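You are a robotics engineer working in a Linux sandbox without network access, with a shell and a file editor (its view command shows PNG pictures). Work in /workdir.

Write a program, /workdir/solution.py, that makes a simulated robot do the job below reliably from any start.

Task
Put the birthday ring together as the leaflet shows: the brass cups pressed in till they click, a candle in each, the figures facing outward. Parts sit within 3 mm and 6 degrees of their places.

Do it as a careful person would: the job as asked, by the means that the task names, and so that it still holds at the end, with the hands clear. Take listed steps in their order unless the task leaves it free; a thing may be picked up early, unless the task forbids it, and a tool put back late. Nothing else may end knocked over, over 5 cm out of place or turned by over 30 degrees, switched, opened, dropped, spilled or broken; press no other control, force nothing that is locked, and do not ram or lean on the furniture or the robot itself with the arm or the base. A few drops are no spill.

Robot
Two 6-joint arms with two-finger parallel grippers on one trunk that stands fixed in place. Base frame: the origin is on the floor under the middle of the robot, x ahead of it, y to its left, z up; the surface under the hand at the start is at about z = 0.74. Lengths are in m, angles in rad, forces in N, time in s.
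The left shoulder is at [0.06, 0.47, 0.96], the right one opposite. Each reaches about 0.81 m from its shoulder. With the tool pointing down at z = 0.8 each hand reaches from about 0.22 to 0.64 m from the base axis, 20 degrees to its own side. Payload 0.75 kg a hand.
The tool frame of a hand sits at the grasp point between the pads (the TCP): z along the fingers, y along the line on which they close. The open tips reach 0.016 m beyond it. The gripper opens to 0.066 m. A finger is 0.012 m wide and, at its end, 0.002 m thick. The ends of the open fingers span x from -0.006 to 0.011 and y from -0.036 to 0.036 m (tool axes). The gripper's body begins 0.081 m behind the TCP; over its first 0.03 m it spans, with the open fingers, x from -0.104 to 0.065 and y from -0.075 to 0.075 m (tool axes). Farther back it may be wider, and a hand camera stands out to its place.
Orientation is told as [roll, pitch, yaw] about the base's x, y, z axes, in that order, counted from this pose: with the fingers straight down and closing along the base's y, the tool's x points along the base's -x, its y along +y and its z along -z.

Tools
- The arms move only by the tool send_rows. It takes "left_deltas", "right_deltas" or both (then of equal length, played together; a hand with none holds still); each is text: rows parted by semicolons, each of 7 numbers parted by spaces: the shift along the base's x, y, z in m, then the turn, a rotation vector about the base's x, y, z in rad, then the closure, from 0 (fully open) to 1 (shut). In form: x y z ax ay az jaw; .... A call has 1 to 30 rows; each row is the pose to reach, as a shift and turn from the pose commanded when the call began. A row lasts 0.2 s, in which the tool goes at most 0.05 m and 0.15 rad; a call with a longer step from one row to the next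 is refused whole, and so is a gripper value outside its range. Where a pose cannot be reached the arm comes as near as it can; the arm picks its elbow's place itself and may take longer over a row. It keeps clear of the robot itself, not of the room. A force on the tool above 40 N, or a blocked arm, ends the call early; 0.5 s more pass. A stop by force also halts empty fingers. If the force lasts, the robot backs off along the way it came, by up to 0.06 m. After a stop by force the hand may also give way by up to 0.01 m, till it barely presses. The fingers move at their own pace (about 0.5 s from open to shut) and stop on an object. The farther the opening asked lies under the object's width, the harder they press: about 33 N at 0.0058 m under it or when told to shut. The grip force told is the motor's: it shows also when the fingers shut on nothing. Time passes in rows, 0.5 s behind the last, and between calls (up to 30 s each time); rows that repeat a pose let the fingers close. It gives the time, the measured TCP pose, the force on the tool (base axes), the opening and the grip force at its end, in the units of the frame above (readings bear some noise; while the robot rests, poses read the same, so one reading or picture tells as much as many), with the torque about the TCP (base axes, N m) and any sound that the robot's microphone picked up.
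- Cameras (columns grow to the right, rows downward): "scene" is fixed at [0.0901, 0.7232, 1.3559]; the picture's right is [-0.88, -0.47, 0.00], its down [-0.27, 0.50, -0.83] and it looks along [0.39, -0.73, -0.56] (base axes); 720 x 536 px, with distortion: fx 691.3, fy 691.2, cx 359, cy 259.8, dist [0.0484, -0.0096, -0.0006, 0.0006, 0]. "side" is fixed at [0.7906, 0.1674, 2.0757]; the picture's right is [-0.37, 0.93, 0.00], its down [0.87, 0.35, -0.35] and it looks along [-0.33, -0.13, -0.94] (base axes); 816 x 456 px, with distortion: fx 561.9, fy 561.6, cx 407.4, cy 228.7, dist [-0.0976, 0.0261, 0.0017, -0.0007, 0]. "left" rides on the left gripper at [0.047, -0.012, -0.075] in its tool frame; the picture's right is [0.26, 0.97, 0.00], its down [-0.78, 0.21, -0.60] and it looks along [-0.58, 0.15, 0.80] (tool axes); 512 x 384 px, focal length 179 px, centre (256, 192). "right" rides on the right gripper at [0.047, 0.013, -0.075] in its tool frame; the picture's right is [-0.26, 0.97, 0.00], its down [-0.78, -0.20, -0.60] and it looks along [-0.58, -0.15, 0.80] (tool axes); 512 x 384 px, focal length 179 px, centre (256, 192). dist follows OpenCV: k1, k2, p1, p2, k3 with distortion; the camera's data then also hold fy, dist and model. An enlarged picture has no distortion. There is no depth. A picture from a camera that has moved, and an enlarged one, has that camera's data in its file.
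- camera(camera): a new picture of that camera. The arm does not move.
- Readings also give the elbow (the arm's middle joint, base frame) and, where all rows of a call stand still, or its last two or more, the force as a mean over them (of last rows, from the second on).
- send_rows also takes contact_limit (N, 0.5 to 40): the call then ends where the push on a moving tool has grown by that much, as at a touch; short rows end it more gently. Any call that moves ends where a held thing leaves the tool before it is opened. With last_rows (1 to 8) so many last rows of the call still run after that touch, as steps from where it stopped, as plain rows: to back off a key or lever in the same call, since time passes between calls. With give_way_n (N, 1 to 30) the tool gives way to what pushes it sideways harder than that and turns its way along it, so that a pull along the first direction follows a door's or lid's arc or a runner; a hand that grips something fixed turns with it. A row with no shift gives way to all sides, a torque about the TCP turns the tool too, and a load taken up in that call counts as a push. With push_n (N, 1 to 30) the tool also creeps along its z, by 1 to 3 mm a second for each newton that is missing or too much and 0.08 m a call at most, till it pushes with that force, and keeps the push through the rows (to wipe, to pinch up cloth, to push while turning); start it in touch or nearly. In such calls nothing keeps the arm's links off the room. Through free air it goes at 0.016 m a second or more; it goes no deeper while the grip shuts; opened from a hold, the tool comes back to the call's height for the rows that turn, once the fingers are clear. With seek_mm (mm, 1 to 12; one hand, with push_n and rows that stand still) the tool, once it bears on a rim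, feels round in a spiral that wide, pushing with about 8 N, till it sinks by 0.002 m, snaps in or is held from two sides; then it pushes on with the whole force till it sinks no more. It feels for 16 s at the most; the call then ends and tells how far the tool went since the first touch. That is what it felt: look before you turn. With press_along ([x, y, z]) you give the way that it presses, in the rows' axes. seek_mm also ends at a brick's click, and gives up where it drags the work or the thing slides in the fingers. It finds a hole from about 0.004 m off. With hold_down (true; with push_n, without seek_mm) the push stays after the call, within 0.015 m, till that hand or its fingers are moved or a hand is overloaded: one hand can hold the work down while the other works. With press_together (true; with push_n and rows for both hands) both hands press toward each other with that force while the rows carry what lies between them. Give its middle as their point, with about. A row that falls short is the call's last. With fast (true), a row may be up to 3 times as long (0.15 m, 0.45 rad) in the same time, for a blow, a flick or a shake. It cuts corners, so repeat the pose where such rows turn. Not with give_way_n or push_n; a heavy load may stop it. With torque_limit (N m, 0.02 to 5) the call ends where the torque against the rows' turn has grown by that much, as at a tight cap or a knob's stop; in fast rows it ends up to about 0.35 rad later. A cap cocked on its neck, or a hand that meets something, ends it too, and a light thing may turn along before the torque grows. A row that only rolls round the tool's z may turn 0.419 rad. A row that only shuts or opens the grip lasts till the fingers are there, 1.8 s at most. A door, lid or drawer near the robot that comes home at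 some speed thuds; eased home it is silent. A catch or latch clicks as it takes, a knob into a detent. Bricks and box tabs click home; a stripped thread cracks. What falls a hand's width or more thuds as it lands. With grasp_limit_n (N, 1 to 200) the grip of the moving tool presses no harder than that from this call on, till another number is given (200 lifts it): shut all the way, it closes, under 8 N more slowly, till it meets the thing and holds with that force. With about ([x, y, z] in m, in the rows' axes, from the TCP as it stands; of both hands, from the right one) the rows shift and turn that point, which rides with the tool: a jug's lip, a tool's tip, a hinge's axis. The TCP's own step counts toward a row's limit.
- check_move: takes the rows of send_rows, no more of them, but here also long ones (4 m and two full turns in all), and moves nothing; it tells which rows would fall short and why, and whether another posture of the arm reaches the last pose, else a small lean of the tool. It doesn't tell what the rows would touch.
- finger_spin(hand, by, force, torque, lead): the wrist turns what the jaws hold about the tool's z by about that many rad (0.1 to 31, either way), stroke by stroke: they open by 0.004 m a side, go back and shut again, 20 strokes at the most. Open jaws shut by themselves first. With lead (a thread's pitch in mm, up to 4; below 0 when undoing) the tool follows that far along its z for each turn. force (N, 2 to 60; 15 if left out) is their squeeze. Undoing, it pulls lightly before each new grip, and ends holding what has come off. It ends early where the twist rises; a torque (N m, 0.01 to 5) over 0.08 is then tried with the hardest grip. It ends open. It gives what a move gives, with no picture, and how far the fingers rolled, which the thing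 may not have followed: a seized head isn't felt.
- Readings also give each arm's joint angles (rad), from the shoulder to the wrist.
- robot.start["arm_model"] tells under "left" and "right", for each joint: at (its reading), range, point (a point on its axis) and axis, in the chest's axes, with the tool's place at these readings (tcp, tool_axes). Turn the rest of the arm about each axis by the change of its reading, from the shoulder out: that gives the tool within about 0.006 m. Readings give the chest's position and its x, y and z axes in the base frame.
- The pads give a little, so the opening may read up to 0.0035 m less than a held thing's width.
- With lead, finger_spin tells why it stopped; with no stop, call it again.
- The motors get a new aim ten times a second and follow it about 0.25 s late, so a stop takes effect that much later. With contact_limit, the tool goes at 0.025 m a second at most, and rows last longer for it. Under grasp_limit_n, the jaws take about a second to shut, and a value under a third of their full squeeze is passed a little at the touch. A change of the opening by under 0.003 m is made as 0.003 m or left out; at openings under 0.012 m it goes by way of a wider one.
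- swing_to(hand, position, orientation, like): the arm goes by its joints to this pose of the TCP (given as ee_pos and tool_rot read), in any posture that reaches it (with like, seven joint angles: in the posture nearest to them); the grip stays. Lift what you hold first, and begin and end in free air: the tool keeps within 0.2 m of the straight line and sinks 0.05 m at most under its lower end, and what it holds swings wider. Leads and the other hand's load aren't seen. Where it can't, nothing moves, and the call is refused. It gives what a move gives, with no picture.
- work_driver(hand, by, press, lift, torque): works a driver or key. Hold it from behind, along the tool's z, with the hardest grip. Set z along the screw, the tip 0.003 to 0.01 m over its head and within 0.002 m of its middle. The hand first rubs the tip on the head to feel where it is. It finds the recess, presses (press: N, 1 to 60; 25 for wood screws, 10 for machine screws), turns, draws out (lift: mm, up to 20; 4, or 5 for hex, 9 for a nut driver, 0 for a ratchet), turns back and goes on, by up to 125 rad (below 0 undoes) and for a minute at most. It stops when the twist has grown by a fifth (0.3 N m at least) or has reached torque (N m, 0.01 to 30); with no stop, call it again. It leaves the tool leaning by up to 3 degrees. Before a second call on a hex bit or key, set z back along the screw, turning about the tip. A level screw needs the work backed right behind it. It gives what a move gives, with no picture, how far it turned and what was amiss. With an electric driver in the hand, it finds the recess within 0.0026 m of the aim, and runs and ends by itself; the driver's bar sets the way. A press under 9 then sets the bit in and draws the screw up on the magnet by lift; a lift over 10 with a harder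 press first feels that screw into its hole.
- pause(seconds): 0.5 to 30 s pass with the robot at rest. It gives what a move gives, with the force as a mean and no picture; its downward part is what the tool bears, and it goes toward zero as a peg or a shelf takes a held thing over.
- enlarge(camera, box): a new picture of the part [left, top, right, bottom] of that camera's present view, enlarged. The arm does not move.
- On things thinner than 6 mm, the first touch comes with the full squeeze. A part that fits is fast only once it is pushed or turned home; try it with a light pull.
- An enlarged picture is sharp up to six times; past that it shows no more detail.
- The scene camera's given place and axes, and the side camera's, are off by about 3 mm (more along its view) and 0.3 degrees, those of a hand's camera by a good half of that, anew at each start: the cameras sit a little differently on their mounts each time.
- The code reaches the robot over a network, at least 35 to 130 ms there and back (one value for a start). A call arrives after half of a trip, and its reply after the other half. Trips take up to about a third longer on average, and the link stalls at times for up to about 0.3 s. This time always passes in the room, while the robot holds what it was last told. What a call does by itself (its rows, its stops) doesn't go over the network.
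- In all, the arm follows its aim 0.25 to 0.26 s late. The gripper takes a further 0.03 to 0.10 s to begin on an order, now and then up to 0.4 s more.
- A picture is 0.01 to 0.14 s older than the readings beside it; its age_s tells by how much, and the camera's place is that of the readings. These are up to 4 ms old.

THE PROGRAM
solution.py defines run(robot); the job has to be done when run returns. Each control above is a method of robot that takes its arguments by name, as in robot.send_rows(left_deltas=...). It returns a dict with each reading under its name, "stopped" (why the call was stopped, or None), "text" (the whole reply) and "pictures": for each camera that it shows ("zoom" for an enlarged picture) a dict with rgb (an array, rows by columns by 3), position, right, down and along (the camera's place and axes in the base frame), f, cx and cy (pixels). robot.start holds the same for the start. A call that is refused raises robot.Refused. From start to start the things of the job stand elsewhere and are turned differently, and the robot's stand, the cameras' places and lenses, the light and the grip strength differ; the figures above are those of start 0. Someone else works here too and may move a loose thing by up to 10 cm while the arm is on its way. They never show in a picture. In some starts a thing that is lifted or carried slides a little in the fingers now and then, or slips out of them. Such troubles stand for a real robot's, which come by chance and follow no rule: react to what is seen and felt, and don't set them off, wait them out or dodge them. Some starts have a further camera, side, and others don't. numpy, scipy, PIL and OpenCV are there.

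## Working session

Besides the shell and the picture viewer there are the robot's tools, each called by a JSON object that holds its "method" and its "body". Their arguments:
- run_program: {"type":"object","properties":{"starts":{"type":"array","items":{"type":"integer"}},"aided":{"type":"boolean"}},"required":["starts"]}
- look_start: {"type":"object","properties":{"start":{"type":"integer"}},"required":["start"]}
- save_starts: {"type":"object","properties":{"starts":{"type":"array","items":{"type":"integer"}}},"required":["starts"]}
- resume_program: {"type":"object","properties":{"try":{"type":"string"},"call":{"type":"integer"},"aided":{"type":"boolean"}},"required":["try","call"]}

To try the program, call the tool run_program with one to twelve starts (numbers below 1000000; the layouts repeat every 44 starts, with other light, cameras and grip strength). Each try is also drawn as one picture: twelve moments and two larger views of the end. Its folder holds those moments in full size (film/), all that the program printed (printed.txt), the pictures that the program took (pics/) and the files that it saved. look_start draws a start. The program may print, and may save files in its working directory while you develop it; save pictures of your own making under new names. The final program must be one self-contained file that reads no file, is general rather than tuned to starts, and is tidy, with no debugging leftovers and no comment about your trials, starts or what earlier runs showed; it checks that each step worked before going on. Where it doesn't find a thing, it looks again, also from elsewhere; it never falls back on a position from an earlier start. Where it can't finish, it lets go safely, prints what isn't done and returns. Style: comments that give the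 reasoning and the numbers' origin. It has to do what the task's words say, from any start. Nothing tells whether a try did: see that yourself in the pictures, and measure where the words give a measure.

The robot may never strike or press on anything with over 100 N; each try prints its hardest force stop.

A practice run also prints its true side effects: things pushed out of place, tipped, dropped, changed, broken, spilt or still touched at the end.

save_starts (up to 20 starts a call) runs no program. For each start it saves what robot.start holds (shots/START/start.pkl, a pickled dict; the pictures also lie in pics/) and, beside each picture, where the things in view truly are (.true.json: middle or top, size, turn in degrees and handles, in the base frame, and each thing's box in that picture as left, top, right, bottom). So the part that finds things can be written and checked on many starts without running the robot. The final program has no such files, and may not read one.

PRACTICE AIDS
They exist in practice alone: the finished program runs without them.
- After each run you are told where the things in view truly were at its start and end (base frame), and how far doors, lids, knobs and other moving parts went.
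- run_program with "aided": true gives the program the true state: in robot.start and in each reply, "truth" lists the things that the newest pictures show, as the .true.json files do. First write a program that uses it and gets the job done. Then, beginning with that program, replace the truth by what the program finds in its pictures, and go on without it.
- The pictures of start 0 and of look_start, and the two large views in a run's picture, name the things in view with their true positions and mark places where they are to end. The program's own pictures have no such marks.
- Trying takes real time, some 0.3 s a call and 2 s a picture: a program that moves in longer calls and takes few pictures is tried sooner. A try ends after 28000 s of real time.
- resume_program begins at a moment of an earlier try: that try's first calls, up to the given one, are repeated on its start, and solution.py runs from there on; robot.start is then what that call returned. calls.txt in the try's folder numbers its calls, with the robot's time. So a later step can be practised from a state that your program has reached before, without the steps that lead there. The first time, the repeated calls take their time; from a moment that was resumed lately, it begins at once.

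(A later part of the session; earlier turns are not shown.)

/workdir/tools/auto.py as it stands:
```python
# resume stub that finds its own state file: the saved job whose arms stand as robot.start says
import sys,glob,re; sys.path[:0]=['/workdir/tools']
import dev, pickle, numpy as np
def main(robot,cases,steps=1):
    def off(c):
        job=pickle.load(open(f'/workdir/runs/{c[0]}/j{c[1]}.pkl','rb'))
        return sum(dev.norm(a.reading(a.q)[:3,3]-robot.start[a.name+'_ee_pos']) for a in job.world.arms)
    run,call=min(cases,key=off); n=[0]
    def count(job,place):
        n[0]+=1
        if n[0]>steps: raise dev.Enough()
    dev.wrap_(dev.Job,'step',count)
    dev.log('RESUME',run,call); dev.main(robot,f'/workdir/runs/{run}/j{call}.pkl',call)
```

```bash
cd /workdir && awk '/j616|STEP.*five/{f=1} f' runs/044_start42/log.txt | grep -v '^ *>>' | cut -c1-170 | head -60; cat tools/dev.py
```

```text
STEP call 616 t 835 a five in the yellow quarter ring [359.6 -32.2] -91
   fit o112 five 0.86/159 [ -0.1  -1.9  -0.   -0.   -0.3 -19.1]
   fit o113 five 0.81/163 [  0.4  -2.   -0.    0.3   0.7 -12.5]
   fit o114 five 0.91/130 [ 0.2 -1.8 -0.  -0.  -0.3  3. ]
   fit o115 five 0.84/129 [ 0.7 -2.  -0.   0.1  0.2 -4.7]
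   fit o116 five 0.96/154 [-1.2 -2.4 -0.1 -0.  -0.2 -4.6]
   fit o117 five 0.76/156 [ -1.1  -2.5  -0.    0.4   0.  -13.7]
PRINT Looking again, since no hand can bring the five to its place.
   find blue 18 [93 85 0.443,-0.034] [46 20 0.436,0.030]
   find green 18 [87 82 0.361,0.049] [46 13 0.431,0.028]
   find yellow 18 [93 76 0.277,-0.033] [54 25 0.307,0.029]
   find red 18 [93 84 0.359,-0.116] [48 17 0.292,-0.101]
   find five 18 [99 82 0.695,-0.255] [49 15 0.753,-0.297 L]
   find flower 18 [98 90 0.583,-0.079] [50 25 0.524,0.486 L]
   find heart 18 [99 82 0.328,-0.181]
SURVEY five 0.695,-0.255 y159; flower 0.583,-0.079 y18; heart 0.328,-0.181 y107
STEP call 689 t 953 a five in the yellow quarter ring [361.1 -31.8] -91
   fit o118 five 0.86/162 [ 0.3 -1.6 -0.  -0.1 -0.4 78.9]
   fit o119 five 0.78/166 [ 0.7 -1.8 -0.   0.3  0.5 95.9]
   fit o120 five 0.90/131 [  0.   -1.8  -0.    0.1  -0.5 110.5]
   fit o121 five 0.82/128 [  0.5  -2.   -0.    0.1   0.3 109.1]
PRINT Looking again, since no hand can bring the five to its place.
   find blue 18 [94 87 0.443,-0.034] [49 36 0.417,-0.093]
   find green 18 [90 85 0.361,0.049]
   find yellow 18 [93 84 0.278,-0.033] [54 40 0.302,0.025]
   find red 18 [93 86 0.359,-0.117] [50 29 0.300,-0.091]
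   find five 18 [99 78 0.695,-0.255] [65 30 0.685,-0.254 L]
   find flower 18 [99 84 0.583,-0.079] [53 45 0.235,0.510]
   find heart 18 [99 84 0.328,-0.181]
SURVEY five 0.695,-0.255 y169; flower 0.583,-0.079 y19; heart 0.328,-0.181 y106
STEP call 759 t 1076 a five in the yellow quarter ring [360.6 -31.5] -91
   fit o122 five 0.91/159 [ -0.2  -1.8  -0.    0.   -0.3 -59.5]
   fit o123 five 0.79/165 [  0.3  -2.   -0.    0.3   0.5 -65.9]
   fit o124 five 0.86/127 [  0.1  -1.5  -0.    0.   -0.3 -37.2]
   fit o125 five 0.82/129 [  0.6  -1.7  -0.    0.2   0.3 -53.6]
  pick five right lean -40 w 12.0 final False  [ 695.3 -255.4] -> [365. 140.] elbow 0.97 0.97 
   fit o126 five 0.96/170 [  0.4  -2.1  -0.   -0.   -0.2 -65.1]
   fit o127 five 0.94/116 [-1.  -0.8  1.6 -9.3  9.5 -1.8]
  picked w 11.4 held off [ 0.6 -1.  -1.5  9.9  6.8 -5.9]
   fit o128 five 0.96/113 [  0.2   0.1  -0.1   6.4 -10.7  -0.7]
   sink 2 calls, to seat 4.8 went [ 1.1  1.6 -7.   4.5 -5.5  2.7] F [-4.2, -8.6, 10.1]
   fit o129 five 0.93/169 [-0.3  0.2 -0.   0.1 -0.1 -7. ]
STEP call 784 t 1130 a five in the yellow quarter ring [360.6 -31.5] -91
   fit o130 five 0.78/158 [ -1.9   2.6  -0.1  -0.1   0.  -10.2]
   fit o131 five 0.60/149 [-1.8  3.3 -0.  -0.  -0.  41.4]
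  pick five left lean 0 w 12.0 final True  [365.2 142.5] -> [284.7  -2. ] elbow 1.66 1.22 
   fit o132 five 0.92/144 [ 0.3 -0.5 -0.   0.2  0.1 -0.3]
   fit o133 five 0.90/92 [-0.1  0.5  0.   9.8 -0.1 -0.2]
  picked w 11.5 held off [ 0.  -0.5  0.6  6.9  6.9  0.3]
   fit o134 yellow 0.97/201 [ 0.8 -0.   0.  -0.   0.   3.2]
   fit o135 five 0.93/92 [-0.   0.1  0.2 -0.1  2.7 -0.3]
   dip 9 calls [-0.2  1.3 -4.3  4.3 -2.4 -5.4] F [-4.9, 13.2, 1.9]
   sink 2 calls, to seat 5.7 went [ 0.7 -1.3 -6.4 -3.9  0.6  0.6] F [-3.8, 6.3, 13.6]
   fit o136 yellow 0.90/187 [ 0.1  0.1  0.  -0.   0.1  6.7] five 0.87/91 [-0.2  0.  -0.6  1.4  4.5 -0.4]
  misfit a five in the yellow quarter 1.0 mm 1.4 deg
STEP call 815 t 1173 a flower in the blue quarter ring [361.5 -31.4] -91
  pick flower right lean -32 w 12.0 final False  [582.8 -78.9] -> [290. 110.] elbow 1.04 1.22 
   fit o137 flower 0.94/172 [  0.1   0.4  -0.   -0.   -0.2 -42.5]
   fit o138 flower 0.90/106 [  0.6  -0.2  -0.4   6.1 -29.    1. ]
  picked w 11.0 held off [  0.7  -0.4   1.1   1.4 -29.5  -2.3]
# dev harness: logs and overlays round the real modules
import sys,pickle,os,time,traceback; sys.path[:0]=['/workdir/src','/workdir/tools']
import k_job, j_errand, h_world, i_plan, d_arm, c_vision
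from k_job import *
from dbg import overlay
np.set_printoptions(precision=1,suppress=True,linewidth=200)
F=open('log.txt','a'); ROBOT=[None]; N=[0]; JOB=[None]
def log(*a): print(*a,file=F,flush=True)
def mm(v): return np.array(v)*1000
class Spy:
    USUAL=('time','left_','right_','chest','stops so far','right joints allow','left joints allow')
    def __init__(s,r): s.r=r; s.n=0; s.t=0
    seen=[]; tcp=[np.zeros(3)]
    def truth(s,r):
        t=r.get('truth') or []
        if isinstance(t,dict): t=t.get('things',[])
        tcp=s.tcp=[np.array(r[h+'_ee_pos']) for h in('left','right') if h+'_ee_pos' in r] or s.tcp
        for x in t:
            c=np.array(x['centre']); n=x['name']
            if any(n==m and norm(c-d)<0.006 for m,d in s.seen): continue
            job=JOB[0]; e=job and job.errand
            if e and e.held is not None and min(norm(c-p) for p in tcp)<0.08: continue
            s.seen.append((n,c))
            if job and job.world.table is not None:
                near=min([norm(apply(th.T,CORES[th.kind].mean(0))[:2]-c[:2]) for th in job.world.things if th.kind in n.split() or (th.kind in QUARTERS and 'quarter' in n)],default=1)
                if near>0.015: log('MOVED',s.n,n,c.round(3).tolist(),'tilt',x.get('tilt'),'from belief %.0f mm'%(near*1000))
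    def __getattr__(s,k):
        f=getattr(s.r,k)
        if not callable(f) or k=='Refused': return f
        def g(**kw):
            if s.n>=s.most: raise Enough()
            r=f(**kw); s.n+=1; s.t=r.get('time',s.t)
            s.truth(r)
            if k not in('camera','enlarge'):
                for l in r['text'].split('\n'):
                    if not l.startswith(s.USUAL): log('    >>',s.n,k,l[:200])
            return r
        return g
def shot(view,items,tag=''):
    N[0]+=1; cv2.imwrite(f'o{N[0]:03d}{tag}.jpg',overlay(view,items)[...,::-1]); return N[0]
def save(job,name):
    w=job.world; r=w.arms[0].robot; fx=w.fixed; w.fixed=None; rs=[a.reply for a in w.arms]; e=job.errand; job.errand=None
    for a in w.arms: a.robot=None; a.reply=None
    pickle.dump(job,open(name,'wb')); w.fixed=fx; job.errand=e
    for a,x in zip(w.arms,rs): a.robot=r; a.reply=x
def restore(robot,path):
    job=pickle.load(open(path,'rb')); w=job.world; w.fixed=fixed_room(w.table)
    for a in w.arms: a.robot=robot; a.read(robot.start)
    return job
def wrap_(cls,name,before=None,after=None):
    f=getattr(cls,name)
    def g(self,*a,**k):
        c=before(self,*a,**k) if before else None
        r=f(self,*a,**k)
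        if after: after(self,r,c,*a,**k)
        return r
    setattr(cls,name,g)
LAST=[None]
def fit_(views,bodies,*a,**k):
    if LAST[0]==(id(views[0]),ROBOT[0].n,tuple(b.kind for b in bodies)):
        H=c_vision.fit(views,bodies,*a,**k); sc=min(b.score for b in bodies)
        if sc>LAST[1]+.05: LAST[1]=sc; log('     refit',f'o{shot(views[0],bodies,bodies[-1].kind)}',*[f'{b.kind} {b.score:.2f}/{b.count} {mm(difference(b.T,T))}' for b,T in zip(bodies,LAST[2])])
        return H
    T0=[b.T.copy() for b in bodies]; v=views[0]
    rec=pickle.dumps(dict(raw=cv2.imencode('.jpg',v.raw,[1,96])[1],hidden=cv2.imencode('.png',v.hidden)[1],T=v.T,f=v.f,centre=v.centre,white=v.arm.white,bodies=bodies,args=a,tool=v.tool,arm=v.arm.name))
    H=c_vision.fit(views,bodies,*a,**k)
    LAST[:]=[(id(v),ROBOT[0].n,tuple(b.kind for b in bodies)) if bodies[0].kind!='five' or a[0] is not None or not a[1] else None,min(b.score for b in bodies),T0]
    n=shot(views[0],bodies,bodies[-1].kind); open(f'v{n:03d}.pkl','wb').write(rec)
    log('   fit',f'o{n}',*[f'{b.kind} {b.score:.2f}/{b.count} {mm(difference(b.T,T))}' for b,T in zip(bodies,T0)]); return H
h_world.fit=j_errand.fit=k_job.fit=fit_
def things(w): return '; '.join(f"{t.kind} {t.T[0,3]:.3f},{t.T[1,3]:.3f}"+(f" y{yaw_of(t.T)/DEG:.0f}" if t.kind not in('cup','candle') else '')+(' LYING' if t.T[2,2]<.9 else '') for t in w.things if not t.seated)
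_find=h_world.find
def find_(views,kind,*a,**k):
    r=_find(views,kind,*a,**k); log('   find',kind,len(views),*[f"[{b.colour_score*100:.0f} {b.score*100:.0f} {b.T[0,3]:.3f},{b.T[1,3]:.3f}{' L'*int(b.T[2,2]<.9)}]" for b in r[:COUNTS[kind]+1]]); return r
h_world.find=find_
def step0(job,place):
    n=ROBOT[0].n; save(job,f'j{n}.pkl'); log(f'STEP call {n} t {ROBOT[0].t:.0f}',place,'ring',mm(job.ring[:2,3]),round(yaw_of(job.ring)/DEG))
wrap_(Job,'step',step0)
wrap_(World,'survey',None,lambda w,*a:log('SURVEY',things(w)))
wrap_(World,'find_again',lambda w,t:log('FIND AGAIN',t,'call',ROBOT[0].n))
wrap_(Errand,'approach',lambda e:log('  pick',e.kind,e.arm.name,'lean',e.grip.lean,'w',mm(e.grip.width),'final',e.move.final,'SKEW %.0f'%(e.move.skew/DEG)*bool(e.move.skew),mm(e.move.start[:2,3]),'->',mm(e.move.end[:2,3]),'elbow %.2f %.2f'%tuple(e.arm.joints(T@e.grip.T)[2] for T in (e.move.start,e.move.end)),'LYING'*int(e.move.start[2,2]<.9)),lambda e,r,c:r or log('  replan'))
wrap_(Errand,'pick',None,lambda e,r,c:log('  picked w',mm(e.arm.width).round(1),'held off',mm(difference(e.held,inverse(e.grip.T)))))
def dip1(a,r,c,T,p,span=0,h=0): d=difference(a.T@pose(None,p),T@pose(None,p)); log('   dip',ROBOT[0].n-c,'calls',mm(d),'F',a.reply[a.name+'_ft_force'])
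wrap_(Arm,'dip',lambda *a:ROBOT[0].n,dip1)
wrap_(Arm,'sink',lambda a,d:(ROBOT[0].n,a.T),lambda a,r,c,d:log('   sink',ROBOT[0].n-c[0],'calls, to seat',round((d-.004)*1000,1),'went',mm(difference(a.T,c[1])),'F',a.reply[a.name+'_ft_force']))
wrap_(Arm,'press',lambda a,p,f:a.T@pose(None,p),lambda a,r,c,p,f:log('   press',f,'clicked',a.clicked,mm(difference(a.T@pose(None,p),c))))
wrap_(Errand,'give_up',lambda e:log('GIVE UP holds',e.holds(),'w',mm(e.arm.width)))
wrap_(Place,'misfit',None,lambda p,r,c,*a:log('  misfit',p,'%.1f mm %.1f deg'%(r[0]*1000,r[1]/DEG)))
wrap_(Job,'look_over',lambda j:(save(j,f'j{ROBOT[0].n}.pkl'),log('LOOK OVER call',ROBOT[0].n)))
P=open('plays.txt','a')
def play1(a,r,c,aims): print(ROBOT[0].n,a.name[0],sys._getframe(2).f_code.co_name,len(aims),'q',mm(a.q).round().astype(int),'aim-q',mm(a.aim-a.q).round().astype(int),'tcp',mm(a.T[:3,3]),'F',a.reply[a.name+'_ft_force'],'w',mm(a.width),file=P,flush=True)
wrap_(Arm,'play',None,play1)
wrap_(Arm,'dip',lambda a,T,p,span=0,h=0:print('DIP to q',mm(a.joints(T)).round().astype(int),'tcp',mm(T[:3,3]),file=P))
def swing1(a,r,c,q):
    if c[1] and np.abs(a.q-c[0]).max()>0.021: log('   DRIFT',ROBOT[0].n,a.name,mm(a.q-c[0]))
wrap_(Arm,'swing',lambda a,q:(a.q,q is a.aim),swing1)
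import builtins
def print_(*a): log('PRINT',*a); None
k_job.print=print_
class Enough(BaseException): pass
def main(robot,resume=None,call=0,most=10**6):
    robot=ROBOT[0]=Spy(robot); robot.n=call; robot.most=call+most; t0=time.process_time()
    job=JOB[0]=restore(robot,resume) if resume else Job(robot)
    try:
        if not resume: job.prepare()
        job.build()
    except Trouble as t: print_('GIVING UP '+str(t))
    except Enough: return
    except Exception: log(traceback.format_exc()); print('CRASH')
    job.withdraw()
    save(job,'end.pkl'); log('END',robot.n,'t',robot.t,'cpu',round(time.process_time()-t0),[str(p) for p in job.undone()]); print('undone',len(job.undone()))
```

```bash
cd /workdir && cat > solution.py <<'EOF'
import sys; sys.path[:0]=['/workdir/tools']
import auto
def run(robot): auto.main(robot,[('044_start42',616)],2)
EOF
```

```text
(no output)
```

{"method": "resume_program", "body": {"try": "044_start42", "call": 616, "aided": true}}

```text
start 42: the program ran to its end; ended at 924 s after 60 calls; force stops 0; side effects: none; picture: runs/049_start42/film.png
truly, at the start (base frame, m): ring quarter middle [0.527, 0.035, 0.749], turned -37.0 degrees; ring quarter middle [0.529, 0.208, 0.749], turned -78.0 degrees; ring quarter middle [0.334, 0.227, 0.749], turned -85.0 degrees; ring quarter middle [0.428, 0.209, 0.749], turned -86.0 degrees; birthday candle middle [0.534, -0.174, 0.785], turned -171.0 degrees; birthday candle middle [0.541, -0.212, 0.785], turned -171.0 degrees; birthday candle middle [0.547, -0.251, 0.785], turned -171.0 degrees; birthday candle middle [0.553, -0.289, 0.785], turned -171.0 degrees; birthday candle middle [0.559, -0.328, 0.785], turned -171.0 degrees; heart figure middle [0.324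, -0.182, 0.764], turned 106.0 degrees; flower figure middle [0.58, -0.08, 0.768], turned -163.0 degrees; five figure middle [0.691, -0.258, 0.771], turned 165.0 degrees; brass candle cup middle [0.351, 0.108, 0.752], turned 111.0 degrees; brass candle cup middle [0.298, 0.039, 0.752], turned 103.0 degrees; brass candle cup middle [0.396, -0.122, 0.752], turned -131.0 degrees; brass candle cup middle [0.364, -0.032, 0.752], turned -117.0 degrees
truly, at the end (base frame, m): ring quarter middle [0.423, -0.047, 0.749], turned -92.0 degrees; ring quarter middle [0.35, 0.028, 0.749], turned 0.0 degrees; ring quarter middle [0.274, -0.046, 0.749], turned 88.0 degrees; ring quarter middle [0.346, -0.12, 0.749], turned 180.0 degrees; birthday candle middle [0.564, -0.08, 0.746], turned 154.0 degrees; birthday candle middle [0.411, 0.095, 0.746], turned 138.0 degrees; birthday candle middle [0.327, 0.042, 0.798], turned -45.0 degrees; birthday candle middle [0.363, -0.055, 0.746], turned -27.0 degrees; birthday candle middle [0.324, -0.112, 0.798], turned -132.0 degrees; heart figure middle [0.324, -0.182, 0.764], turned 106.0 degrees; flower figure middle [0.58, -0.081, 0.768], turned -163.0 degrees; five figure middle [0.273, -0.014, 0.778], turned -115.0 degrees; brass candle cup middle [0.382, 0.03, 0.761], turned 121.0 degrees; brass candle cup middle [0.316, 0.028, 0.765], turned 91.0 degrees; brass candle cup middle [0.271, -0.077, 0.762], turned -97.0 degrees; brass candle cup middle [0.315, -0.126, 0.765], turned -138.0 degrees
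```

View /workdir/runs/049_start42/film.png

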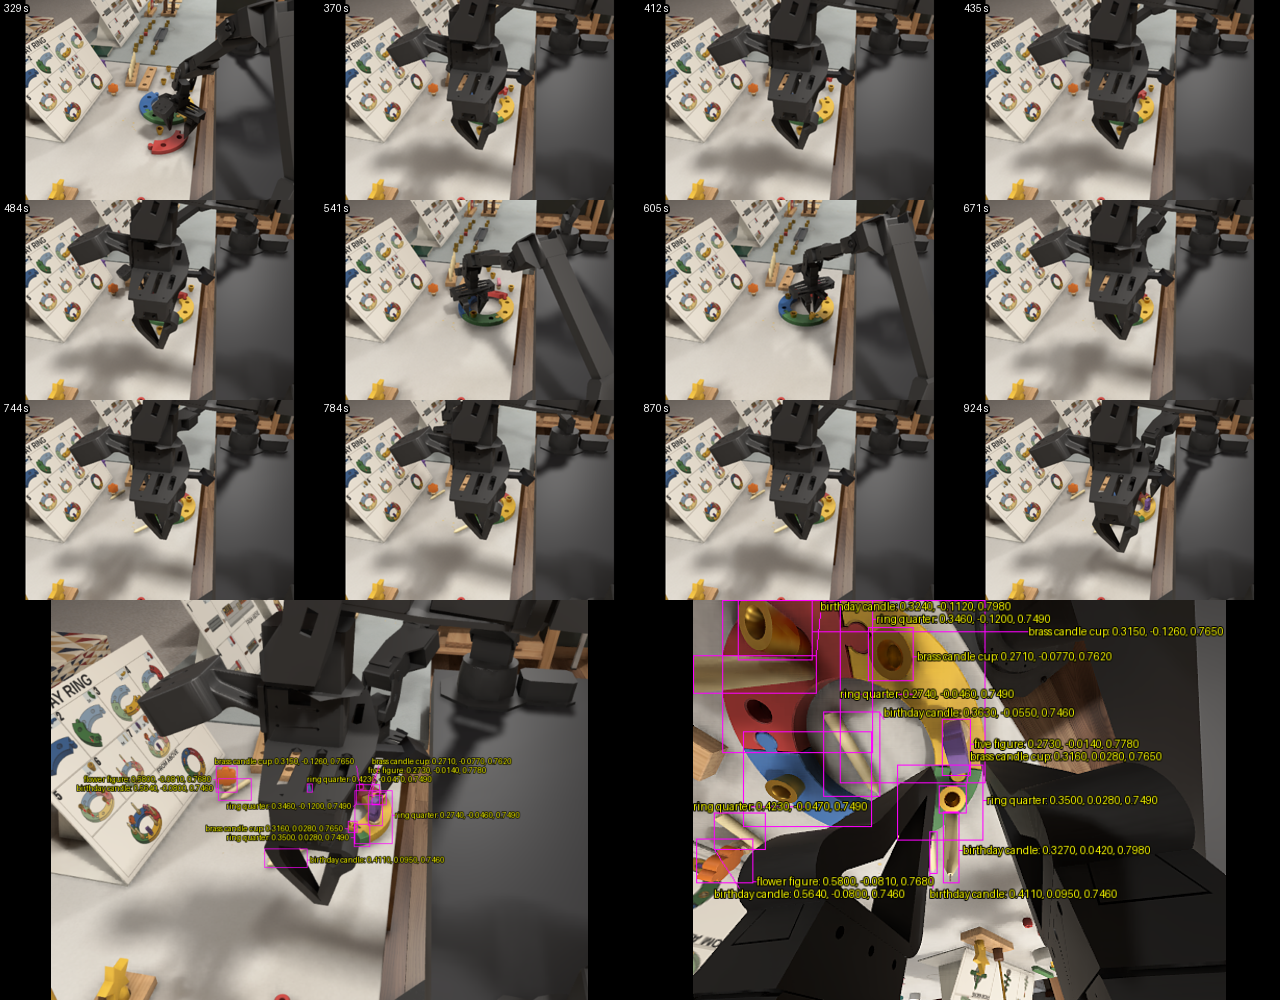

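```bash
cd /workdir && cut -c1-190 runs/049_start42/log.txt | head -50; ls runs/049_start42/film
```

```text
RESUME 044_start42 616
STEP call 616 t 0 a five in the yellow quarter ring [359.6 -32.2] -91
MOVED 617 ring quarter [0.423, -0.047, 0.749] tilt 0 from belief 16 mm
MOVED 617 ring quarter [0.351, 0.028, 0.749] tilt 0 from belief 18 mm
MOVED 617 ring quarter [0.275, -0.045, 0.749] tilt 0 from belief 16 mm
MOVED 617 birthday candle [0.564, -0.08, 0.746] tilt 90 from belief 130 mm
MOVED 617 birthday candle [0.411, 0.095, 0.746] tilt 90 from belief 57 mm
MOVED 617 birthday candle [0.363, -0.055, 0.746] tilt 90 from belief 66 mm
MOVED 617 brass candle cup [0.316, 0.029, 0.765] tilt 24 from belief 17 mm
MOVED 617 brass candle cup [0.271, -0.077, 0.762] tilt 0 from belief 16 mm
MOVED 617 brass candle cup [0.315, -0.126, 0.765] tilt 27 from belief 20 mm
   fit o1 five 0.87/155 [ -0.1  -1.8  -0.   -0.   -0.3 -19.1]
   fit o2 five 0.80/161 [  0.4  -2.   -0.    0.3   0.6 -14.4]
   fit o3 five 0.87/128 [-0.  -1.6 -0.  -0.  -0.3  1.1]
   fit o4 five 0.83/130 [ 0.5 -1.9 -0.   0.1  0.2 -3.2]
   fit o5 five 0.97/151 [-0.7 -2.1 -0.1 -0.1 -0.2 -4.3]
   fit o6 five 0.79/150 [ -0.4  -2.2  -0.    0.3   0.  -20.6]
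  pick five right lean -35 w 25.0 final False SKEW -25 [ 695.2 -255. ] -> [350. -25.] elbow 0.50 1.26 
   fit o7 five 0.87/176 [ 0.4 -0.9 -0.  -0.2 -0.3  7.4]
   fit o8 five 0.75/165 [-0.7 -0.7  0.4  1.  -4.1 97.7]
     refit o9 five 0.82/159 [ -0.7  -0.8   0.6   6.9  -7.2 146.9]
  picked w 26.1 held off [  -0.8    0.1   -0.7  -82.7  -10.3 -121.3]
   fit o10 five 0.74/160 [ 0.7 -0.3  0.3  3.9 -4.7  0.6]
   sink 2 calls, to seat 2.4 went [ 0.5  2.2 -4.1 10.2  0.3 -4.4] F [-8.5, -10.5, 13.9]
   fit o11 five 0.82/167 [ -0.2  -1.1  -0.    0.3  -0.5 110.7]
STEP call 644 t 876 a five in the yellow quarter ring [359.6 -32.2] -91
   fit o12 five 0.81/162 [ -2.3  -0.   -0.    0.1  -0.1 104.7]
   fit o13 five 0.60/165 [-1.6 -0.3 -0.  -0.2 -0.  44. ]
  pick five right lean 0 w 12.0 final True  [351.8 -22.7] -> [283.6  -2.9] elbow 1.14 1.25 
   fit o14 five 0.94/140 [ -0.9  -0.1  -0.    0.3  -0.2 115.2]
   fit o15 five 0.91/95 [  1.3   0.    1.1  -6.1 -12.4   0.3]
  picked w 11.4 held off [-0.9 -1.1 -2.6 13.8 -1.4 -0.3]
   fit o16 yellow 0.14/141 [-1.8 -1.7 -0.  -0.  -0.  -2.6]
     refit o17 yellow 0.57/134 [ -7.2  -3.7   0.   -0.    0.  -91.5]
     refit o18 yellow 0.85/125 [ -8.   -9.1   0.    0.   -0.  -17.6]
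   fit o19 five 1.00/90 [ 0.2 -0.1  0.2 -0.2 -4.8 -0.1]
   dip 8 calls [-0.6 -1.2 -2.6  1.3  3.  -3.5] F [-2.3, -4.2, 4.9]
   sink 3 calls, to seat 7.4 went [  0.6   1.2 -10.3   3.4  -2.2  -1.2] F [-4.3, -10.3, 14.3]
   fit o20 yellow 1.00/125 [-0.3 -1.5  0.  -0.1  0.  11.7] five 0.98/89 [-0.   0.5  0.3  6.4 -5.7 -3.3]
  misfit a five in the yellow quarter 2.8 mm 1.5 deg
00_329s.png
01_370s.png
02_412s.png
03_435s.png
04_484s.png
05_541s.png
06_605s.png
07_671s.png
08_744s.png
09_784s.png
10_870s.png
11_924s.png
```

```bash
cd /workdir; cat src/header.txt src/a_geometry.py src/b_shapes.py
```

```text
"""Puts the birthday ring together: four quarters, five cups, five candles and three figures.

The hands' own cameras do all the seeing. A first tour over the table finds the parts and shows how
far each arm truly lies from its readings. Then the leaflet's steps are done in their order, each as
look, pick, look, place and look again; whatever has moved, slid or dropped is searched for anew.
"""
import contextlib
import itertools

import cv2
import numpy as np
from scipy import ndimage

MM = 1e-3
DEG = np.pi / 180
TABLE = 0.74                       # height of the table top, from the robot's data sheet
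UP = np.array([0.0, 0.0, 1.0])
DOWN = np.diag([-1.0, 1.0, -1.0])  # tool axes with the fingers straight down


# ---------------------------------------------------------------- poses

def turn(vector):
    """Rotation matrix of a rotation vector."""
    return cv2.Rodrigues(np.asarray(vector, float))[0]


def turn_vector(R):
    """Rotation vector of a rotation matrix."""
    axis = 0.5 * np.array([R[2, 1] - R[1, 2], R[0, 2] - R[2, 0], R[1, 0] - R[0, 1]])
    sine, cosine = np.linalg.norm(axis), 0.5 * (np.trace(R) - 1)
    if cosine < -0.99:
        return cv2.Rodrigues(np.ascontiguousarray(R))[0].ravel()
    return axis * (np.arctan2(sine, cosine) / sine if sine > 1e-12 else 1.0)


def rotation(angle, i, j):
    """Rotations from axis i toward axis j, for one angle or an array of them."""
    R = np.tile(np.eye(3), np.shape(angle) + (1, 1))
    R[..., i, i] = R[..., j, j] = np.cos(angle)
    R[..., j, i], R[..., i, j] = np.sin(angle), -np.sin(angle)
    return R


def rot_x(angle):
    return rotation(angle, 1, 2)


def rot_y(angle):
    return rotation(angle, 2, 0)


def rot_z(angle):
    return rotation(angle, 0, 1)


def pose(R=None, p=(0, 0, 0)):
    T = np.eye(4)
    if R is not None:
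        T[:3, :3] = R
    T[:3, 3] = p
    return T


def inverse(T):
    return pose(T[:3, :3].T, -T[:3, :3].T @ T[:3, 3])


def apply(T, points):
    if T.ndim > 2:
        return points @ T[:, :3, :3].swapaxes(1, 2) + T[:, None, :3, 3]
    return np.asarray(points) @ T[:3, :3].T + T[:3, 3]


def shifted(T, shift):
    return pose(T[:3, :3], T[:3, 3] + shift)


def nudged(T, step):
    """T moved by a shift and a turn about its own origin, both in base axes."""
    return pose(turn(step[3:]) @ T[:3, :3], T[:3, 3] + step[:3])


def difference(T, origin):
    """The step for which nudged(origin, step) is T."""
    return np.r_[T[:3, 3] - origin[:3, 3], turn_vector(T[:3, :3] @ origin[:3, :3].T)]


def flat(x, y, yaw=0.0, z=TABLE):
    return pose(rot_z(yaw), (x, y, z))


def yaw_of(T):
    return np.arctan2(T[1, 0], T[0, 0])


def lean_of(T):
    """Angle between a thing's own z axis and the vertical."""
    return np.arccos(np.clip(T[2, 2], -1, 1))


def wrap(angle):
    return (angle + np.pi) % (2 * np.pi) - np.pi


def unit(v):
    return v / np.maximum(np.linalg.norm(v, axis=-1, keepdims=True), 1e-12)


def norm(v):
    return np.linalg.norm(v, axis=-1)


def cross(a, b):
    return np.stack([a[..., 1] * b[..., 2] - a[..., 2] * b[..., 1],
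                     a[..., 2] * b[..., 0] - a[..., 0] * b[..., 2],
                     a[..., 0] * b[..., 1] - a[..., 1] * b[..., 0]], -1)


def aligning(a, b):
    """The smallest rotation that takes the direction a to the direction b."""
    axis = cross(a, b)
    return turn(unit(axis) * np.arctan2(norm(axis), a @ b))
from a_geometry import *


# ---------------------------------------------------------------- shapes of the parts
# All sizes were measured in enlarged pictures of the parts. A part's origin lies under its
# middle, with z up. A quarter has y outward and its knob at +x; a figure's front faces -y.

class Solid:
    """A closed surface through a stack of rings, each running counter-clockwise."""

    def __init__(self, rings, colour):
        self.colour = colour
        self.rings = a = np.asarray(rings, float) * MM
        b = np.roll(a, -1, 1)
        self.quads = np.stack([a[:-1], b[:-1], b[1:], a[1:]], 2)
        caps = [np.broadcast_to(sign * cross(a[i], b[i]).sum(0), a[:1].shape)
                for i, sign in ((0, -1), (-1, 1))]
        self.normals = unit(np.concatenate([caps[0], cross(b[1:] - a[:-1], a[1:] - b[:-1]), caps[1]]))
        self.middles = np.concatenate([a[:1], self.quads.mean(2), a[-1:]])

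    def facing(self, eye):
        return ((eye - self.middles) * self.normals).sum(-1) > 0

    def contour(self, eye):
        """The edges between faces turned to the eye and faces turned away, solid on the left."""
        front = self.facing(eye)
        a, b = self.rings, np.roll(self.rings, -1, 1)
        above, below = front[1:] & ~front[:-1], front[:-1] & ~front[1:]
        side, before = front[1:-1], np.roll(front[1:-1], 1, 1)
        rising, falling = before & ~side, side & ~before
        return (np.concatenate([a[above], b[below], a[:-1][rising], a[1:][falling]]),
                np.concatenate([b[above], a[below], a[1:][rising], a[:-1][falling]]))


def arc(x, y, radius, start, end, count):
    angle = np.linspace(start, end, count) * DEG
    return np.c_[x + radius * np.cos(angle), y + radius * np.sin(angle)]


def lathe(profile, colour):
    circle = arc(0, 0, 1, 0, 360, 33)[:-1]
    return Solid([np.c_[circle * r, np.full(len(circle), z)] for r, z in profile], colour)


def plate(outline, colour):
    """A figure's plate: its outline in x and z, 12 mm thick."""
    x, z = np.asarray(outline, float).T
    return Solid([np.c_[x, np.full(len(x), y), z] for y in (6.0, -6.0)], colour)


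RING_RADIUS = 82 * MM              # the circle through the holes; the ring is 44 mm wide
RING_HEIGHT = 18 * MM
HOLES = np.array([[side * RING_RADIUS * np.sin(22.5 * DEG),
                   RING_RADIUS * (np.cos(22.5 * DEG) - 1), RING_HEIGHT] for side in (1, -1)])
HOLE_RADIUS = 8.25 * MM
CHAMFER = 0.8 * MM                 # on the upper edges of a quarter and of its holes
NEXT_QUARTER = pose(rot_z(np.pi / 2), (-RING_RADIUS, -RING_RADIUS, 0))
KNOB = (rot_z(45 * DEG) @ [82, -9, 0] - [0, 82, 0]) * MM
SOCKET = apply(NEXT_QUARTER, KNOB)


def quarter_outline(inset, gap=0.2, knob=7.5, neck=4.5, socket=8.0, slot=5.0, reach=9.0):
    """Outline in mm, drawn in the first quadrant round the ring's centre and then turned."""
    outer, inner, end = 104 - inset, 60 + inset, gap + inset
    knob, neck, socket, slot = knob - inset, neck - inset, socket + inset, slot + inset
    a, b = np.arcsin(end / outer) / DEG, np.arcsin(end / inner) / DEG
    k, s = np.arcsin(neck / knob) / DEG, np.arcsin(slot / socket) / DEG
    points = np.vstack([
        arc(0, 0, outer, a, 90 - a, 31), [[end, 82 + slot]],
        arc(reach, 82, socket, 180 - s, s - 180, 19), [[end, 82 - slot]],
        arc(0, 0, inner, 90 - b, b, 23), [[82 - neck, end]],
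        arc(82, -reach, knob, 90 + k, 450 - k, 19), [[82 + neck, end]]])
    return points @ rot_z(45 * DEG)[:2, :2].T - [0, 82]


def quarter_solids(colour):
    return [Solid([np.c_[o, np.full(len(o), z)] for o, z in
                   ((quarter_outline(0), 0), (quarter_outline(0), 17.2), (quarter_outline(0.8), 18))],
                  colour)]


def heart_outline():
    t = np.linspace(2.4, -2.4, 37)
    return np.c_[20.8 * np.sin(t) ** 3,
                 32.5 + 1.3 * (13 * np.cos(t) - 5 * np.cos(2 * t) - 2 * np.cos(3 * t) - np.cos(4 * t))]


def flower_outline():
    petals = [arc(12.7 * np.cos(a * DEG), 35.6 + 12.7 * np.sin(a * DEG), 8.7, a - 77, a + 77, 9)[:-1]
              for a in (-30, 30, 90, 150, 210)]
    return np.vstack(petals + [[[-8.5, 20.9], [-6.5, 17], [6.5, 17]]])


FIVE_OUTLINE = np.array([
    (7, 16.5), (10, 19.5), (12, 25), (12.5, 32), (12, 40), (10, 45.5), (7, 48), (3, 48.8), (0, 48.3),
    (-2.2, 46.5), (-2.2, 52.6), (11, 52.6), (11, 62), (-11.7, 62), (-12, 36.5), (-2.3, 36.5),
    (-2, 38.5), (0, 40.3), (2.2, 38), (2.2, 25.5), (0, 23.2), (-2.2, 25.5), (-2.3, 32), (-12.5, 32),
    (-12.3, 24), (-10.5, 19.5), (-7, 16.5)])
# Turned parts are given by their radius at each height.
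PEG = [(7, 0), (8, 1), (8, 11), (11, 11), (11, 14.5), (8, 17)]
CUP = [(7, 0), (8, 1), (8, 10), (10.5, 10), (12.5, 25)]
# How far each part goes into its hole, a candle into its cup, or a knob into its socket.
DEPTH = {"cup": 10 * MM, "candle": 15 * MM, "five": 11 * MM, "flower": 11 * MM, "heart": 11 * MM}
CUP_HEIGHT = 25 * MM
CUP_RIM, CUP_MOUTH, CUP_FLOOR = 12.5 * MM, 7.4 * MM, 6.3 * MM     # radii
CANDLE = [(5, 0), (6, 1.2), (6, 72), (2, 80)]

# A finger's cross-sections in the tool frame: z, x from and to, and y from and to beyond half
# the opening. They were fitted to the fingers' silhouettes in the hand cameras' pictures.
FINGER = np.array([(-72, -18, 17, 12, 27), (-58, -24, 20, 7.7, 28), (-50, -25, 29.5, 6.6, 25),
                   (-42, -22, 23.5, 5.2, 23), (-34, -17.5, 18.5, 4.1, 23), (0, -7.7, 12.7, 1.1, 7.1),
                   (16, -1, 7.3, 0.1, 1)])
OPEN = 66 * MM


def finger_solids(width, sections=FINGER):
    solids = []
    for side in (1, -1):
        rings = []
        for z, x0, x1, *across in sections:
            y0, y1 = sorted(side * (width / 2 / MM + y) for y in across)
            rings.append([(x0, y0, z), (x1, y0, z), (x1, y1, z), (x0, y1, z)])
        solids.append(Solid(rings, "dark"))
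    return solids


SOLIDS = {colour: quarter_solids(colour) for colour in ("blue", "green", "yellow", "red")}
SOLIDS.update(cup=[lathe(CUP, "brass")], candle=[lathe(CANDLE, "wax")],
              five=[plate(FIVE_OUTLINE, "purple"), lathe(PEG, "wood")],
              flower=[plate(flower_outline(), "orange"), lathe(PEG, "wood")],
              heart=[plate(heart_outline(), "pink"), lathe(PEG, "wood")],
              fingertips=finger_solids(OPEN, FINGER[-3:]))
QUARTERS = ("blue", "green", "yellow", "red")
FIGURES = ("five", "flower", "heart")
DEPTH.update(dict.fromkeys(QUARTERS, RING_HEIGHT))


def points_within(outline, spacing):
    """A grid of points (mm) that lie well inside an outline."""
    contour = np.asarray(outline, np.float32)
    steps = np.arange(-30, 31) * float(spacing)
    return np.array([(u, v) for u in steps for v in steps
                     if cv2.pointPolygonTest(contour, (u, v), True) > 1.5])


def core_points(kind):
    """Points inside the coloured body of a part."""
    if kind in QUARTERS:
        return np.insert(points_within(quarter_outline(0), 8), 2, 10, axis=1) * MM
    if kind == "candle":
        return np.outer(np.arange(15, 68, 4), UP) * MM
    if kind == "cup":
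        section = points_within(CUP + [(-r, z) for r, z in CUP[::-1]], 4)
        return np.vstack([np.insert(section, axis, 0, axis=1) for axis in (0, 1)]) * MM
    return np.insert(points_within(SOLIDS[kind][0].rings[0][:, ::2] / MM, 5), 1, 0, axis=1) * MM


def corners(kind):
    return np.vstack([solid.rings.reshape(-1, 3) for solid in SOLIDS[kind]])


def resting_poses(kind, on_ring=False):
    """The ways in which a part can rest on the table, upright first, or also on and in the ring."""
    tips = {"cup": (0, 80, 180), "candle": (0, 90)}.get(kind, (0,) if kind in QUARTERS else (0, 97, -97))
    poses = [pose(rot_x(tip * DEG)) for tip in tips]
    poses = [shifted(T, UP * (TABLE - apply(T, corners(kind))[:, 2].min())) for T in poses]
    if on_ring and kind not in QUARTERS:
        seat = RING_HEIGHT - DEPTH[kind] + (CUP_HEIGHT - DEPTH["cup"]) * (kind == "candle")
        poses += [shifted(T, UP * RING_HEIGHT) for T in poses] + [shifted(poses[0], UP * seat)]
    if kind == "candle":
        poses[0][2, 3] += 5 * MM   # in its rack a candle stands on 5 mm of wood
    return poses


COUNTS = dict.fromkeys(QUARTERS + FIGURES, 1) | {"cup": 5, "candle": 5}
CORES = {kind: core_points(kind) for kind in COUNTS}
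```

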